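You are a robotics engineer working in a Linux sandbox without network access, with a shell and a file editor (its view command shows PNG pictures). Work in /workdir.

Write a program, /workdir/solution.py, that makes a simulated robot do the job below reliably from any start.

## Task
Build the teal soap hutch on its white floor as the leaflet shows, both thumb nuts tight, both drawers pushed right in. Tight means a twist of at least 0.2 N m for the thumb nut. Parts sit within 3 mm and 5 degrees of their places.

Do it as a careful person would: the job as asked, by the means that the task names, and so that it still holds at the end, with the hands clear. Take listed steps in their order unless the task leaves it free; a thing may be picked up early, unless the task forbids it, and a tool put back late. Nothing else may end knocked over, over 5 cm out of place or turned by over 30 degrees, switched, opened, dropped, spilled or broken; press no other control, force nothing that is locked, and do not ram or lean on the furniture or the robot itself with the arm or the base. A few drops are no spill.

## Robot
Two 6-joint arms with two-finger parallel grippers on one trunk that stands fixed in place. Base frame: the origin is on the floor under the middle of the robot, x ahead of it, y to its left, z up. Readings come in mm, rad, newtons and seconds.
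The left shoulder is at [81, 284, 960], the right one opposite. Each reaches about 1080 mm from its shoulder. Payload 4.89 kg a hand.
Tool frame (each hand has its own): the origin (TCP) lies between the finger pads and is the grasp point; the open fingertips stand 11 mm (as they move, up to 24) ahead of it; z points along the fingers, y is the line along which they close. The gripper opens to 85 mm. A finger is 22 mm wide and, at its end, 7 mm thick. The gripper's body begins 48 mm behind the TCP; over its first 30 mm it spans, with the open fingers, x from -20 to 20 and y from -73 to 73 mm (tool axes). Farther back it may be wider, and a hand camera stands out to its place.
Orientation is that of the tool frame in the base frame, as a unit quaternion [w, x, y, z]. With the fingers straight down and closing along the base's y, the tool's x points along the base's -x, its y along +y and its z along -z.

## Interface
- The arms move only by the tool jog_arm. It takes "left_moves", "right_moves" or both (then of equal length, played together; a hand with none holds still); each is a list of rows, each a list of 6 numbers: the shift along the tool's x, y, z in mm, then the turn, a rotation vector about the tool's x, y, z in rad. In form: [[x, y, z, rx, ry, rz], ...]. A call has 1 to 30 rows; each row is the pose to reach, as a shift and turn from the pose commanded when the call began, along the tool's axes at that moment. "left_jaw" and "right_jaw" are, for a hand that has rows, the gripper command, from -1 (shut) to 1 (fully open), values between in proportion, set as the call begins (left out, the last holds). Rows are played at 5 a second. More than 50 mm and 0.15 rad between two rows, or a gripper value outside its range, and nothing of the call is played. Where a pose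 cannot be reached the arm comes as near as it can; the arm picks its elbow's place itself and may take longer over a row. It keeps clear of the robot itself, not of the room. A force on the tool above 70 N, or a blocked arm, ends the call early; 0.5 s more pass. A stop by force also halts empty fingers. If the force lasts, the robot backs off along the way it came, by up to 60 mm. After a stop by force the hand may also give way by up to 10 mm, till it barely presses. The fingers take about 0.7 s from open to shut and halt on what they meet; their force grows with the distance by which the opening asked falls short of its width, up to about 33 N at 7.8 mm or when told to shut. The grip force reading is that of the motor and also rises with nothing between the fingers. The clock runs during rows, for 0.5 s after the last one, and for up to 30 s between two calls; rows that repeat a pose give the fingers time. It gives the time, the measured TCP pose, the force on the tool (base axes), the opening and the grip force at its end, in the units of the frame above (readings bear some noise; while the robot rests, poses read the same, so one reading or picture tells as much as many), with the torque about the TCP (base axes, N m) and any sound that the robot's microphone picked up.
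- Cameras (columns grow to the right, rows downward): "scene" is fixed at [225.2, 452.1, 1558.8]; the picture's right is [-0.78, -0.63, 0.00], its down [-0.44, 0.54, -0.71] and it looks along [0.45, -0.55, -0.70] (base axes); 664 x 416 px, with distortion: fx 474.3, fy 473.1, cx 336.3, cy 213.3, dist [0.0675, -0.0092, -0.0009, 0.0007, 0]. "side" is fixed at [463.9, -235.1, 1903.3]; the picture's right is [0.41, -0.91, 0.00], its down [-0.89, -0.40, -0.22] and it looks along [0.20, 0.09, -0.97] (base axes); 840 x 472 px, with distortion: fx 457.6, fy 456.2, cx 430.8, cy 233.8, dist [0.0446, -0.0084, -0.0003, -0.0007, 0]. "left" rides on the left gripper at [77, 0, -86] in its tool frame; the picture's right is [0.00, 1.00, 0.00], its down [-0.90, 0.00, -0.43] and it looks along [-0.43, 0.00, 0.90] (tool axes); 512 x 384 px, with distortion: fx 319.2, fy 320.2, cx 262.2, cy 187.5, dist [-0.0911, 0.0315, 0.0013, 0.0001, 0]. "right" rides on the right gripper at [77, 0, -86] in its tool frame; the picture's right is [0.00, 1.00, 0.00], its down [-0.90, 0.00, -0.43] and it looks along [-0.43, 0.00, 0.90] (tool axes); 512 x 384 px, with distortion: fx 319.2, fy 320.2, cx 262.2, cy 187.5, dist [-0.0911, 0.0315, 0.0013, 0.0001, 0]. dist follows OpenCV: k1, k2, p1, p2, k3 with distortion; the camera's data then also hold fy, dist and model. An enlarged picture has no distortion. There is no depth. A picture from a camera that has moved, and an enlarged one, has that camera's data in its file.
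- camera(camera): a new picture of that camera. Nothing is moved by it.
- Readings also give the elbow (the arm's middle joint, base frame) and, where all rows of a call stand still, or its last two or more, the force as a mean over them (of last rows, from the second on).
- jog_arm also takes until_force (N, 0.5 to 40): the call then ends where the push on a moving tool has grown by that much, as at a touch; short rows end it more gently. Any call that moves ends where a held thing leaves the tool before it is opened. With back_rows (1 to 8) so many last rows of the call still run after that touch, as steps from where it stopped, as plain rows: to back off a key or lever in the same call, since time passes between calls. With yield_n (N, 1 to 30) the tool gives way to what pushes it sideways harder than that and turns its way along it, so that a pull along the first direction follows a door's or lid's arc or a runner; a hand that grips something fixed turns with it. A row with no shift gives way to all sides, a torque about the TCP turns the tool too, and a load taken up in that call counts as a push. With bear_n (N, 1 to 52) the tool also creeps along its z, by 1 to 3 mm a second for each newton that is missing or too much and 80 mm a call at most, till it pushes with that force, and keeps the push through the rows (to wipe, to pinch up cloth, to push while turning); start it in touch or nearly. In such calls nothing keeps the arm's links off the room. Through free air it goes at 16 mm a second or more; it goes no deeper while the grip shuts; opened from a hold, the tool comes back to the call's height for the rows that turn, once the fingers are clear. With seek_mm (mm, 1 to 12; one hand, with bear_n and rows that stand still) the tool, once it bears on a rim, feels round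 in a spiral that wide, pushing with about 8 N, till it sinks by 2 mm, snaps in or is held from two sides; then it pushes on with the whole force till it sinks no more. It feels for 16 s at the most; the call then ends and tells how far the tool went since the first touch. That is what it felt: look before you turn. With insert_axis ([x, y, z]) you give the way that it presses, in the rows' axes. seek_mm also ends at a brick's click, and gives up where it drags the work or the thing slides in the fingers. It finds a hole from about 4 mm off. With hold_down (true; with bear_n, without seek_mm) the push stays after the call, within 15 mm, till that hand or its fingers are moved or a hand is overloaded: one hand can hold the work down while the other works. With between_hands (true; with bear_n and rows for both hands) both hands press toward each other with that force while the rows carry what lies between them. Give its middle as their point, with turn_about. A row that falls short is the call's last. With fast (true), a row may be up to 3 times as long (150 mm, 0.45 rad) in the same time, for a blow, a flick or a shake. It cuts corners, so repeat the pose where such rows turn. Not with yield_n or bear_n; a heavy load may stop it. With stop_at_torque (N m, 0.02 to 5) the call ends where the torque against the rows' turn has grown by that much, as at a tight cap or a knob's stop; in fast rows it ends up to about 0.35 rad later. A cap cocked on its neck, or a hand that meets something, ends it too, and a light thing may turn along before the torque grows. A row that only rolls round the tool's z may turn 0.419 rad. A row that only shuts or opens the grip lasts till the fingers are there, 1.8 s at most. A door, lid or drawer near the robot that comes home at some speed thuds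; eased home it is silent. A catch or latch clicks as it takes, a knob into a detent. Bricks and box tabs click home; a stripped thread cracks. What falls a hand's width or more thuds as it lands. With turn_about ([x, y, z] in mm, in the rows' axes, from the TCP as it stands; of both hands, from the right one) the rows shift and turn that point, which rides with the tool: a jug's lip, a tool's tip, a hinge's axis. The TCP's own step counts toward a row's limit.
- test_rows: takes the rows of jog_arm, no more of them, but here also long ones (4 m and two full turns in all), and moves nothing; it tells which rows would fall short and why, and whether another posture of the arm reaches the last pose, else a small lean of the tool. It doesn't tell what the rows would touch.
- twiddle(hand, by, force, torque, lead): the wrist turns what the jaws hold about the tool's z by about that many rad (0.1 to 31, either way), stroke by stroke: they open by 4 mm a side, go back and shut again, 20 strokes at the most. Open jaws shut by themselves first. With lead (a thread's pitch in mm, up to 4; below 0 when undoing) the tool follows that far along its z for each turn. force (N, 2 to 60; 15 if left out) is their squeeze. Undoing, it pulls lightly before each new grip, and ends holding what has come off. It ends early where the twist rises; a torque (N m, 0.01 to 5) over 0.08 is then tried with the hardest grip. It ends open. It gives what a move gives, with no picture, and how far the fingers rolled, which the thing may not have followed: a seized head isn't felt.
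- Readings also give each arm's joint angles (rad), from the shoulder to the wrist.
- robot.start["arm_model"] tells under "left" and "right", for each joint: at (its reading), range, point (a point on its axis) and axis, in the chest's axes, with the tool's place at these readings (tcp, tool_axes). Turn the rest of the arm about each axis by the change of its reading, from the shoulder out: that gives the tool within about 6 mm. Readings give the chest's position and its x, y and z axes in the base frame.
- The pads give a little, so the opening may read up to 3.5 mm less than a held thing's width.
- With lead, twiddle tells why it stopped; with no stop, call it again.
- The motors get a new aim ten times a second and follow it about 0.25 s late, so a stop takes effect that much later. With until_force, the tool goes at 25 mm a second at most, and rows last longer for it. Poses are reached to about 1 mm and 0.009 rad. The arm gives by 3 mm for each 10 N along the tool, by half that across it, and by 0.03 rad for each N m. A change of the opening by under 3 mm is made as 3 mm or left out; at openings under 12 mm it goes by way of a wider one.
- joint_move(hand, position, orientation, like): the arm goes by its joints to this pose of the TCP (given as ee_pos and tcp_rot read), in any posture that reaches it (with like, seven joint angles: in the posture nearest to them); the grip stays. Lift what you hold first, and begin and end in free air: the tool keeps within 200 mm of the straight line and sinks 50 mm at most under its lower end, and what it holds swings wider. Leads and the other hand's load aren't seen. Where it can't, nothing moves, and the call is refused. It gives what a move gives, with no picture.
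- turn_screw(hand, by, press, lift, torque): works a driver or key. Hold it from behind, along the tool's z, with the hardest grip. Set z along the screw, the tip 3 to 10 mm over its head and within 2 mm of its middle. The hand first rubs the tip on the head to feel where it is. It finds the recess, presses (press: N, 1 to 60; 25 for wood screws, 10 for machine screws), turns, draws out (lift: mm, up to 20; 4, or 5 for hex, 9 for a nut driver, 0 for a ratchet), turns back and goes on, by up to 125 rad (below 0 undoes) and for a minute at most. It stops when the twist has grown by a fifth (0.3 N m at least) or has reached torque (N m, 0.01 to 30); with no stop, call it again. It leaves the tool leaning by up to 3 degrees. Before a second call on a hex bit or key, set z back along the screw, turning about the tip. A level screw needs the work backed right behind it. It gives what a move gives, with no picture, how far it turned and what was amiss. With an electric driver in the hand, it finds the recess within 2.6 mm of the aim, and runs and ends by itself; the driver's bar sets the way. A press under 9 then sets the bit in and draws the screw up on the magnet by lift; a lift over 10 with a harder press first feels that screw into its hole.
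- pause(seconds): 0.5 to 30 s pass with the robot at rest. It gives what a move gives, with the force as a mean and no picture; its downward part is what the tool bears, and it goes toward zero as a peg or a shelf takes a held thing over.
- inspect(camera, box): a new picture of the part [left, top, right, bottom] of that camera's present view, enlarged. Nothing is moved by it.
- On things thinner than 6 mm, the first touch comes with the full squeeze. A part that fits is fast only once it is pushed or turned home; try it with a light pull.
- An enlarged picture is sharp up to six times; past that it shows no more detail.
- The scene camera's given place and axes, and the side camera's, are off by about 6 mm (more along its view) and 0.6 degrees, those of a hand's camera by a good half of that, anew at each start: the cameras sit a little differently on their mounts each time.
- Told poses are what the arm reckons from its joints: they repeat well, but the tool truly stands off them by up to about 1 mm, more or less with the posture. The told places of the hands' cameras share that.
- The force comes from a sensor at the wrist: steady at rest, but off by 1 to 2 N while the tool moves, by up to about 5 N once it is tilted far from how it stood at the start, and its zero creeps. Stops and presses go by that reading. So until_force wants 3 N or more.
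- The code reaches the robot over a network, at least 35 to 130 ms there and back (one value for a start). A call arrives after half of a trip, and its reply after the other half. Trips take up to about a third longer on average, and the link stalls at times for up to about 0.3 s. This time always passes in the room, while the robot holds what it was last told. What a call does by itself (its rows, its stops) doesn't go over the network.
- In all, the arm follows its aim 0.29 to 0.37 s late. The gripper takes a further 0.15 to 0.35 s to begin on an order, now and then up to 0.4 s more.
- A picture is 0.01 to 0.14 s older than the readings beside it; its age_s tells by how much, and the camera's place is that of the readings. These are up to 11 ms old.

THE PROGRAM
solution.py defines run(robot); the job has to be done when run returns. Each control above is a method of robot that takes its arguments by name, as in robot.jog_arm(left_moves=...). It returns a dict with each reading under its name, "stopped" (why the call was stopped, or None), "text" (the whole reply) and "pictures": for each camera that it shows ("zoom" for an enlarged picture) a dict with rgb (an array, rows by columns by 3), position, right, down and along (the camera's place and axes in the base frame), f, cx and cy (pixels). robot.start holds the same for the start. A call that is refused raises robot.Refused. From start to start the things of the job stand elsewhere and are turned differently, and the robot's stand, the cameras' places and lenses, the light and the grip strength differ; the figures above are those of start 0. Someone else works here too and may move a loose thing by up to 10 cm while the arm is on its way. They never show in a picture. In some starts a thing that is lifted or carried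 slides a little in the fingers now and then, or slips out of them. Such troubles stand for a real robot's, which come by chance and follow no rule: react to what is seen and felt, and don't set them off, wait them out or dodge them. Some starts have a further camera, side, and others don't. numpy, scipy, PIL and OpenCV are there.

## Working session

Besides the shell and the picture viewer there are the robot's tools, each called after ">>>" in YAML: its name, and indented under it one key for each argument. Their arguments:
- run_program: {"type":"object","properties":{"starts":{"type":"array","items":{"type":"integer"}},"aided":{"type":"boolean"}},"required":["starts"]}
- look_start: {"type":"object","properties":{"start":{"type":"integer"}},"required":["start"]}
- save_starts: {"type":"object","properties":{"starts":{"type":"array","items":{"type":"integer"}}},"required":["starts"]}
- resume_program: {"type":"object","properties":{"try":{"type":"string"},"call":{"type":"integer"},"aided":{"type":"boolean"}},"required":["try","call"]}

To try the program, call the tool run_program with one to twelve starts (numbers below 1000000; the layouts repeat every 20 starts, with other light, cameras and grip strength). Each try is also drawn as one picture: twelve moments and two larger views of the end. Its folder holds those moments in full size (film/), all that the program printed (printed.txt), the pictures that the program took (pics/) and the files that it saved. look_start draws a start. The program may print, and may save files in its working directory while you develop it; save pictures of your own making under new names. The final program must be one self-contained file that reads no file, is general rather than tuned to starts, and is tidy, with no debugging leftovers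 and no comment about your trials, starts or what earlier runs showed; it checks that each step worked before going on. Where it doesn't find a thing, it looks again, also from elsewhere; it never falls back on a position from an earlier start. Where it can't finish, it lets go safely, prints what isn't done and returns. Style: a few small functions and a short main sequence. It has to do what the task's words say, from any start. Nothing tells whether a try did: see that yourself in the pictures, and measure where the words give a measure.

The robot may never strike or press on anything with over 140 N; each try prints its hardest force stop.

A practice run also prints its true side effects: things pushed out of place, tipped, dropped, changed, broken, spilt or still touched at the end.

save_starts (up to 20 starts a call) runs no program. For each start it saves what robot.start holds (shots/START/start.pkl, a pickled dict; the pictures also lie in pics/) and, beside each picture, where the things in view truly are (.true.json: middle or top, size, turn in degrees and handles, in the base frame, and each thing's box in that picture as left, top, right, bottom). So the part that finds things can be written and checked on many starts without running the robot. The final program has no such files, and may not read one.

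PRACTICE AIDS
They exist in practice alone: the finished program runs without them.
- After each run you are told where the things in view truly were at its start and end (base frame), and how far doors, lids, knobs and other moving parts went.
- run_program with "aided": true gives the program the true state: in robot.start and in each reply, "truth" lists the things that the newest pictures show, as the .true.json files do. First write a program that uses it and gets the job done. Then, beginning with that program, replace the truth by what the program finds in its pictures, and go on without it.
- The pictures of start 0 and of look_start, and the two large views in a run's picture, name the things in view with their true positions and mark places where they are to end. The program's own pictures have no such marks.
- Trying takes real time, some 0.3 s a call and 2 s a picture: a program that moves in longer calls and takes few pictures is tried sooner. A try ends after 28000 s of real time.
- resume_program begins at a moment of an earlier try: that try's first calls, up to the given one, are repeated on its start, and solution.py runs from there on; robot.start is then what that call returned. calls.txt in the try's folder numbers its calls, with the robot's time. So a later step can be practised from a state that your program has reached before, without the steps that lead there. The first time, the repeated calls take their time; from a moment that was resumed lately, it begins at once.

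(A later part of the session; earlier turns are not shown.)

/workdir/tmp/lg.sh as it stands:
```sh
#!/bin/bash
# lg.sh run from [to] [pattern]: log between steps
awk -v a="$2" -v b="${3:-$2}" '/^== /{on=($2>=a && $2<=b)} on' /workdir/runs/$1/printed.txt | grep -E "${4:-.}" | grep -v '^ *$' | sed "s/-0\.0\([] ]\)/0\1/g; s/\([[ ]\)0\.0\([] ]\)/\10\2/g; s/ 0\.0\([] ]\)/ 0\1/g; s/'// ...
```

View /workdir/start0/pics/000_scene.png

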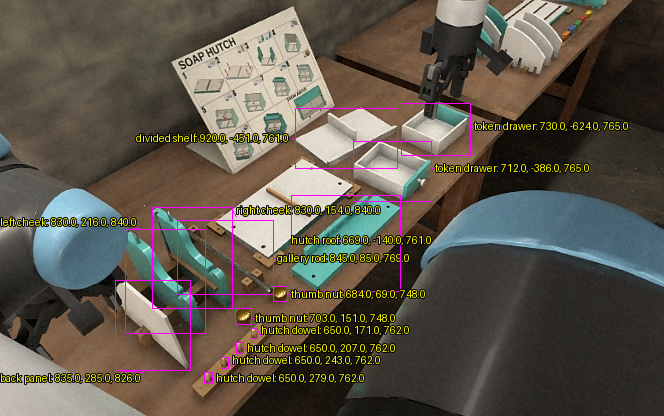

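```bash
cd /workdir; W=200 tmp/lg.sh 019_start0 10 11 | awk 'NR<=34 || (NR>=58 && NR<=92)' | cut -c1-200; grep -n -i "left the tool\|leaves" -r runs/019_start0/*.txt | head -5 | cut -c1-400
```

```text
== 10 thumb nut from call 258
 plan thumb nut: right cost 6.4 pt [0 0 4] tilt 40 lean 0 3.1s
  #259 t492 l n24 [218.2 458.5 -249.4 -7.0 35.1 -13.4]  -> [428.0 468.8 1161.0] F[0.5 -0.5 1.1] T[0.11 0.09 0.00] o85.0 g0  
  #260 t499 r n28 [187.2 -242.7 285.4 -9.5 -54.1 -93.8] {jaw: -0.04} -> [651.1 151.6 822.5] F[0.1 -0.2 -0.1] T[0.07 0.05 0.07] o41.1 g0  
  fit#261 thumb nut 0.71 moved[0.6 1.3 0 0 0.1 0] anch [] cams [0.00 0.00]
  #262 t500 r n1 [-0.8 1.4 22.4 -0.1 0.1 -0.1]  -> [666.5 152.4 806.2] F[-0.3 -0.8 -0.3] T[0.11 0.01 0.11] o41.1 g0  
  #263 t502 r n10 [0 0 48.0 0 0 0] {until_force: 8} -> [696.9 152.3 769.4] F[0.2 0.1 -0.1] T[0.03 0.07 0.03] o41.1 g0  
  #264 t504 r n3 [0 0 0 0 0 0] {jaw: -1.0} -> [696.9 152.3 769.3] F[0.4 -0.4 -0.3] T[0.11 0.05 0.09] o25.3 g32  
  #265 t506 r n3 [-19.3 0 -23.0 0 0 0]  -> [697.2 152.1 798.9] F[0.9 -0.2 -1.7] T[0.07 0.05 0.07] o25.3 g33  
  #266 t512 r n30 [-267.4 -424.7 -52.2 -48.3 -0.1 -57.6]  -> [870.3 -271.7 1010.4] F[1.8 0 -1.6] T[0.12 0.21 0.24] o25.3 g33  
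  #267 t516 l n15 [-288.8 -29.8 -129.3 35.4 -30.2 67.3] {jaw: 1.0} -> [690.5 440.2 1337.7] F[0.9 1.3 -0.9] T[-0.19 0.04 -0.10] o85.0 g0  
  fit#269 thumb nut 0.38 moved[0.2 -0.2 -0.9 0 0 0] anch [0.00 0.38 0.91 0.00 0.82 0.77 0.98] cams [0.65 0.12] [1.05 0.12]
  fit#269 thumb nut 0.45 moved[-1.3 -1.3 2.0 0 -2.1 0] anch [0.00 0.37 0.92 0.00 0.82 0.77 0.97] cams [0.72 0.12] [1.05 0.13]
  fit#269 thumb nut 0.25 moved[-1.0 -0.2 0.3 0 -1.1 0] anch [0.00 0.38 0.91 0.00 0.82 0.76 0.95] cams [0.64 0.12] [1.07 0.12]
  #270 t519 r n4 [12.4 -12.8 24.3 0 2.2 0]  -> [883.7 -269.0 984.6] F[1.7 -1.0 -1.3] T[0.21 0.22 0.23] o25.3 g33  
  fit#272 thumb nut 0.42 moved[-0.7 -0.2 0.4 0 0.1 0] anch [0.00 0.56 0.90 0.00 0.96 0.67 0.92] cams [0.63 0.18] [1.01 0.10]
  fit#272 thumb nut 0.44 moved[-1.2 -0.1 3.5 0 0.2 0] anch [0.00 0.57 0.91 0.00 0.96 0.69 0.92] cams [0.53 0.17] [1.05 0.10]
  fit#272 thumb nut 0.33 moved[-2.8 1.1 2.2 0 2.1 0] anch [0.00 0.64 0.91 0.00 0.96 0.68 0.90] cams [0.51 0.16] [1.12 0.10]
  #273 t522 r n1 [-0.3 0.2 0.7 0 -0.1 0] {until_force: 7} -> [883.6 -267.9 984.2] F[2.0 -0.8 -1.1] T[0.18 0.24 0.24] o25.3 g33  
  #274 t524 r n8 [5.5 0 7.1 0 0 0] {until_force: 7} -> [884.1 -268.1 974.5] F[3.4 -1.1 -1.6] T[0.11 0.34 0.24] o25.3 g33  
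  #275 t525 r n7 [3.7 0 4.7 0 0 0] {until_force: 4} -> [884.3 -268.1 974.3] F[2.7 -0.7 0.8] T[0.13 0.36 0.25] o25.3 g33 stopped in row 5 (righ): the force on the tool changed by as much as  
  #276 t530 r n19 [-4.5 3.8 4.8 69.1 0 88.6] {stop_at_torque: 0.3, jaw: -1.0} -> [881.6 -261.6 974.0] F[-0.8 -1.4 0.7] T[-0.04 0.01 0.07] o25.3 g33  
  #277 t535 r n19 [-0.9 -5.2 7.4 -69.2 -0.3 -88.7] {jaw: -0.04} -> [883.0 -268.4 968.0] F[1.4 0.1 -0.9] T[0.12 0.18 0.18] o41.6 g0  
  #278 t540 r n19 [-5.4 2.9 4.2 69.2 0.3 88.7] {stop_at_torque: 0.3, jaw: -1.0} -> [881.6 -261.3 967.9] F[-1.2 -1.4 0] T[-0.08 -0.02 0.06] o27.3 g33  
  #279 t544 r n19 [-4.1 -5.2 3.2 -69.2 -0.3 -88.7] {jaw: -0.04} -> [882.5 -268.3 968.4] F[1.2 0.8 0.1] T[-0.04 0.17 0.13] o41.1 g0  
  #280 t550 r n19 [-5.4 2.9 4.2 69.2 0.3 88.7] {stop_at_torque: 0.3, jaw: -1.0} -> [881.5 -260.4 968.3] F[-1.6 -1.4 0.6] T[0.02 -0.07 0.10] o25.3 g33  
  #281 t555 r n19 [-4.1 -5.2 3.2 -69.2 -0.3 -88.7] {jaw: -0.04} -> [883.0 -268.2 967.9] F[0.9 0.1 -0.4] T[0.10 0.13 0.14] o41.6 g0  
  #282 t561 r n19 [-5.4 2.9 4.2 69.2 0.3 88.7] {stop_at_torque: 0.3, jaw: -1.0} -> [881.5 -260.9 968.4] F[-0.7 -1.4 -0.1] T[-0.02 0.04 0.06] o27.3 g32  
  #283 t566 r n19 [-4.1 -5.2 3.2 -69.2 -0.3 -88.7] {jaw: -0.04} -> [882.2 -268.1 967.8] F[1.3 -0.2 -0.4] T[0.12 0.18 0.20] o41.1 g0  
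  #284 t571 r n19 [-5.4 2.9 4.2 69.2 0.3 88.7] {stop_at_torque: 0.3, jaw: -1.0} -> [881.5 -261.1 967.7] F[-1.8 -1.8 -0.1] T[0.04 -0.08 0.14] o25.3 g33  
  #285 t576 r n19 [-4.1 -5.2 3.2 -69.2 -0.3 -88.7] {jaw: -0.04} -> [882.2 -267.7 967.9] F[1.2 -0.3 -0.2] T[0.11 0.16 0.18] o41.6 g0  
  #286 t581 r n19 [-5.4 2.9 4.2 69.2 0.3 88.7] {stop_at_torque: 0.3, jaw: -1.0} -> [881.8 -260.9 968.1] F[-2.6 -2.2 -0.3] T[-0.04 -0.12 0.11] o27.3 g33  
  #287 t585 r n19 [-4.1 -5.2 3.2 -69.2 -0.3 -88.7] {jaw: -0.04} -> [882.3 -268.0 968.0] F[1.4 0 -0.2] T[0.07 0.19 0.19] o41.1 g0  
  #288 t590 r n19 [-5.4 2.9 4.2 69.2 0.3 88.7] {stop_at_torque: 0.3, jaw: -1.0} -> [881.3 -260.8 967.7] F[-2.0 -1.6 0.3] T[-0.02 -0.07 0.13] o25.3 g33  
  #312 t711 r n19 [-5.4 2.9 4.2 69.2 0.3 88.7] {stop_at_torque: 0.3, jaw: -1.0} -> [880.9 -260.9 968.2] F[1.0 -3.1 0.2] T[0.04 0.02 0.10] o25.3 g32  
  #313 t716 r n19 [-4.1 -5.2 3.2 -69.2 -0.3 -88.7] {jaw: -0.04} -> [881.4 -267.1 968.9] F[1.6 0.1 0.1] T[0.04 0.21 0.20] o41.6 g0  
  #314 t720 r n19 [-5.4 2.9 4.2 69.2 0.3 88.7] {stop_at_torque: 0.3, jaw: -1.0} -> [881.5 -263.9 969.1] F[2.8 -2.0 -1.6] T[0.10 0.02 -0.05] o25.3 g33 stopped in row 14 (rigd): the torque grew by the a
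  #315 t722 r n3 [0 0 0 0 0 0] {jaw: -0.04} -> [880.8 -263.3 969.8] F[0.8 -0.6 -0.6] T[0.13 0.06 0.10] o41.6 g0  
  #316 t724 r n9 [0 0 -40.0 0 0 0] {until_force: 5} -> [856.6 -266.7 1000.9] F[1.1 0.3 -0.7] T[0.03 0.11 0.03] o41.6 g0  
  fit#318 thumb nut 0.68 moved[1.9 0.9 1.0 0.1 0.1 0] anch [0.00 0.54 0.00 0.00 0.40 0.41 0.88] cams [1.48 0.34] [2.02 0.25]
  fit#318 thumb nut 0.71 moved[1.9 1.1 1.0 0.5 0.4 0.1] anch [0.00 0.55 0.00 0.00 0.40 0.46 0.88] cams [1.39 0.32] [2.07 0.27]
== 11 thumb nut from call 318
 plan thumb nut: left cost 6.7 pt [0 0 4] tilt 40 lean 0 2.0s
  #319 t732 l n22 [177.8 -113.1 552.5 -50.8 4.6 -55.2] {jaw: -0.04} -> [651.4 153.0 822.4] F[0.7 0.6 3.2] T[-0.04 0.36 -0.07] o41.1 g0  
  fit#320 thumb nut 0.11 moved[2.3 2.1 0.1 0 0 0] anch [] cams [0.01 0.00]
  #321 t736 l n13 [-187.4 177.9 -283.0 0 28.1 0] {jaw: 1.0} -> [613.5 329.6 1159.8] F[0.6 -0.3 1.3] T[0.04 0.11 0.00] o84.7 g0  
  #322 t738 r n10 [89.4 35.8 -275.1 2.9 26.5 6.3] {jaw: 1.0} -> [611.7 -260.2 1160.6] F[0.4 -0.9 -0.2] T[0.13 0.06 0.04] o85.0 g0  
  #325 t741 r n10 [-0.2 -299.9 -0.1 0.1 0.1 0] {jaw: 1.0} -> [611.9 -560.2 1160.6] F[-0.1 0.2 -0.1] T[-0.02 0.02 0.01] o85.0 g0  
  #326 t744 l n11 [0.1 -299.9 -0.4 0.1 0.1 0] {jaw: 1.0} -> [613.8 30.3 1159.1] F[-0.2 -0.1 1.2] T[0.02 -0.01 0.00] o84.7 g0  
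 cands thumb nut: 0.70@[685 69 740]40 0.70@[685 69 740]130 0.69@[685 69 740]95
 plan thumb nut: left cost 6.6 pt [0 0 4] tilt 40 lean 0 2.3s
  #329 t755 l n12 [38.4 5.5 336.2 -17.7 -26.9 -36.3] {jaw: -0.04} -> [645.6 36.2 822.1] F[-0.5 -0.9 3.2] T[-0.08 0.16 0.02] o41.1 g0  
  fit#330 thumb nut 0.60 moved[1.7 0.5 0.1 0 0.1 0] anch [] cams [0.01 0.00]
  #331 t756 l n1 [-1.5 0.4 22.7 0 0 0]  -> [656.9 46.4 806.1] F[-0.5 -0.3 3.0] T[-0.11 0.15 -0.02] o41.1 g0  
  #332 t758 l n10 [0 0 48.0 0 0 0] {until_force: 8} -> [680.7 66.5 769.7] F[-0.4 -0.8 2.9] T[-0.07 0.15 0.04] o41.1 g0  
  #333 t760 l n3 [0 0 0 0 0 0] {jaw: -1.0} -> [680.7 66.4 769.7] F[-0.4 -1.3 3.1] T[-0.01 0.14 0.08] o25.3 g33  
  #334 t761 l n3 [-19.3 0 -23.0 0 0 0]  -> [680.8 66.4 799.7] F[-0.3 -0.7 2.4] T[-0.05 0.11 0.01] o0.0 g18 stopped in row 3 (left: the held thing left the tool; the commanded p 
  #335 t766 l n18 [-212.3 -165.5 -98.4 16.1 -0.1 19.1]  -> [863.7 4.9 1011.3] F[0.6 0.1 3.5] T[-0.07 0.35 -0.03] o0.0 g18  
  #336 t770 r n15 [-143.3 46.8 -64.3 -36.5 -28.6 -66.6] {jaw: 1.0} -> [739.4 -512.6 1252.7] F[0.6 0.1 -1.2] T[0.18 0.05 0.12] o85.0 g0  
  fit#338 thumb nut 0.10 moved[0.2 0.2 0.9 0 0 0] anch [0.00 0.00 0.59 0.00 0.00 0.00 0.91 0.00] cams [2.13 0.28] [1.08 0.15]
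  fit#338 thumb nut 0.15 moved[-4.5 0.3 -1.7 0 0.6 0] anch [0.00 0.00 0.58 0.00 0.00 0.00 0.91 0.00] cams [2.13 0.26] [1.10 0.14]
  fit#338 thumb nut 0.16 moved[-0.9 0 1.2 0 -0.4 0] anch [0.00 0.00 0.58 0.00 0.00 0.00 0.90 0.00] cams [2.15 0.25] [1.09 0.15]
  #339 t772 l n5 [7.7 -4.3 31.2 0 0 0.1]  -> [878.4 3.8 982.6] F[0 0.4 3.7] T[-0.12 0.31 -0.04] o0.0 g18  
  fit#341 thumb nut 0.10 moved[-0.3 -0.8 -1.9 0 0 0] anch [0.00 0.00 0.88 0.00 0.00 0.00 0.86 0.00] cams [1.47 0.18] [2.20 0.31]
  fit#341 thumb nut 0.12 moved[-3.8 0.5 -1.6 0 -2.3 0] anch [0.00 0.00 0.61 0.00 0.00 0.00 0.92 0.00] cams [2.28 0.24] [2.25 0.32]
  fit#341 thumb nut 0.20 moved[-1.4 -0.1 -2.8 0 -2.0 0] anch [0.00 0.00 0.60 0.00 0.00 0.00 0.93 0.00] cams [2.24 0.24] [2.19 0.29]
  #342 t775 l n3 [-13.9 0.1 -11.8 0 2.0 0]  -> [881.3 4.9 1000.2] F[0 0.1 3.2] T[-0.04 0.25 -0.05] o0.0 g18  
  fit#344 thumb nut 0.07 moved[0.6 0.4 0.3 0 0 0] anch [0.00 0.00 0.62 0.00 0.00 0.00 0.92 0.00] cams [2.19 0.26] [2.18 0.27]
  fit#344 thumb nut 0.14 moved[5.8 0.4 -0.5 0 2.4 0] anch [0.00 0.00 0.62 0.00 0.00 0.00 0.92 0.00] cams [2.21 0.26] [2.18 0.27]
runs/019_start0/printed.txt:146:  #334 t761 l n3 [-19.3 0.0 -23.0 -0.0 0.0 -0.0]  -> [680.8 66.4 799.7] F[-0.3 -0.7 2.4] T[-0.05 0.11 0.01] o0.0 g18 stopped in row 3 (left: the held thing left the tool; the commanded p 
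```

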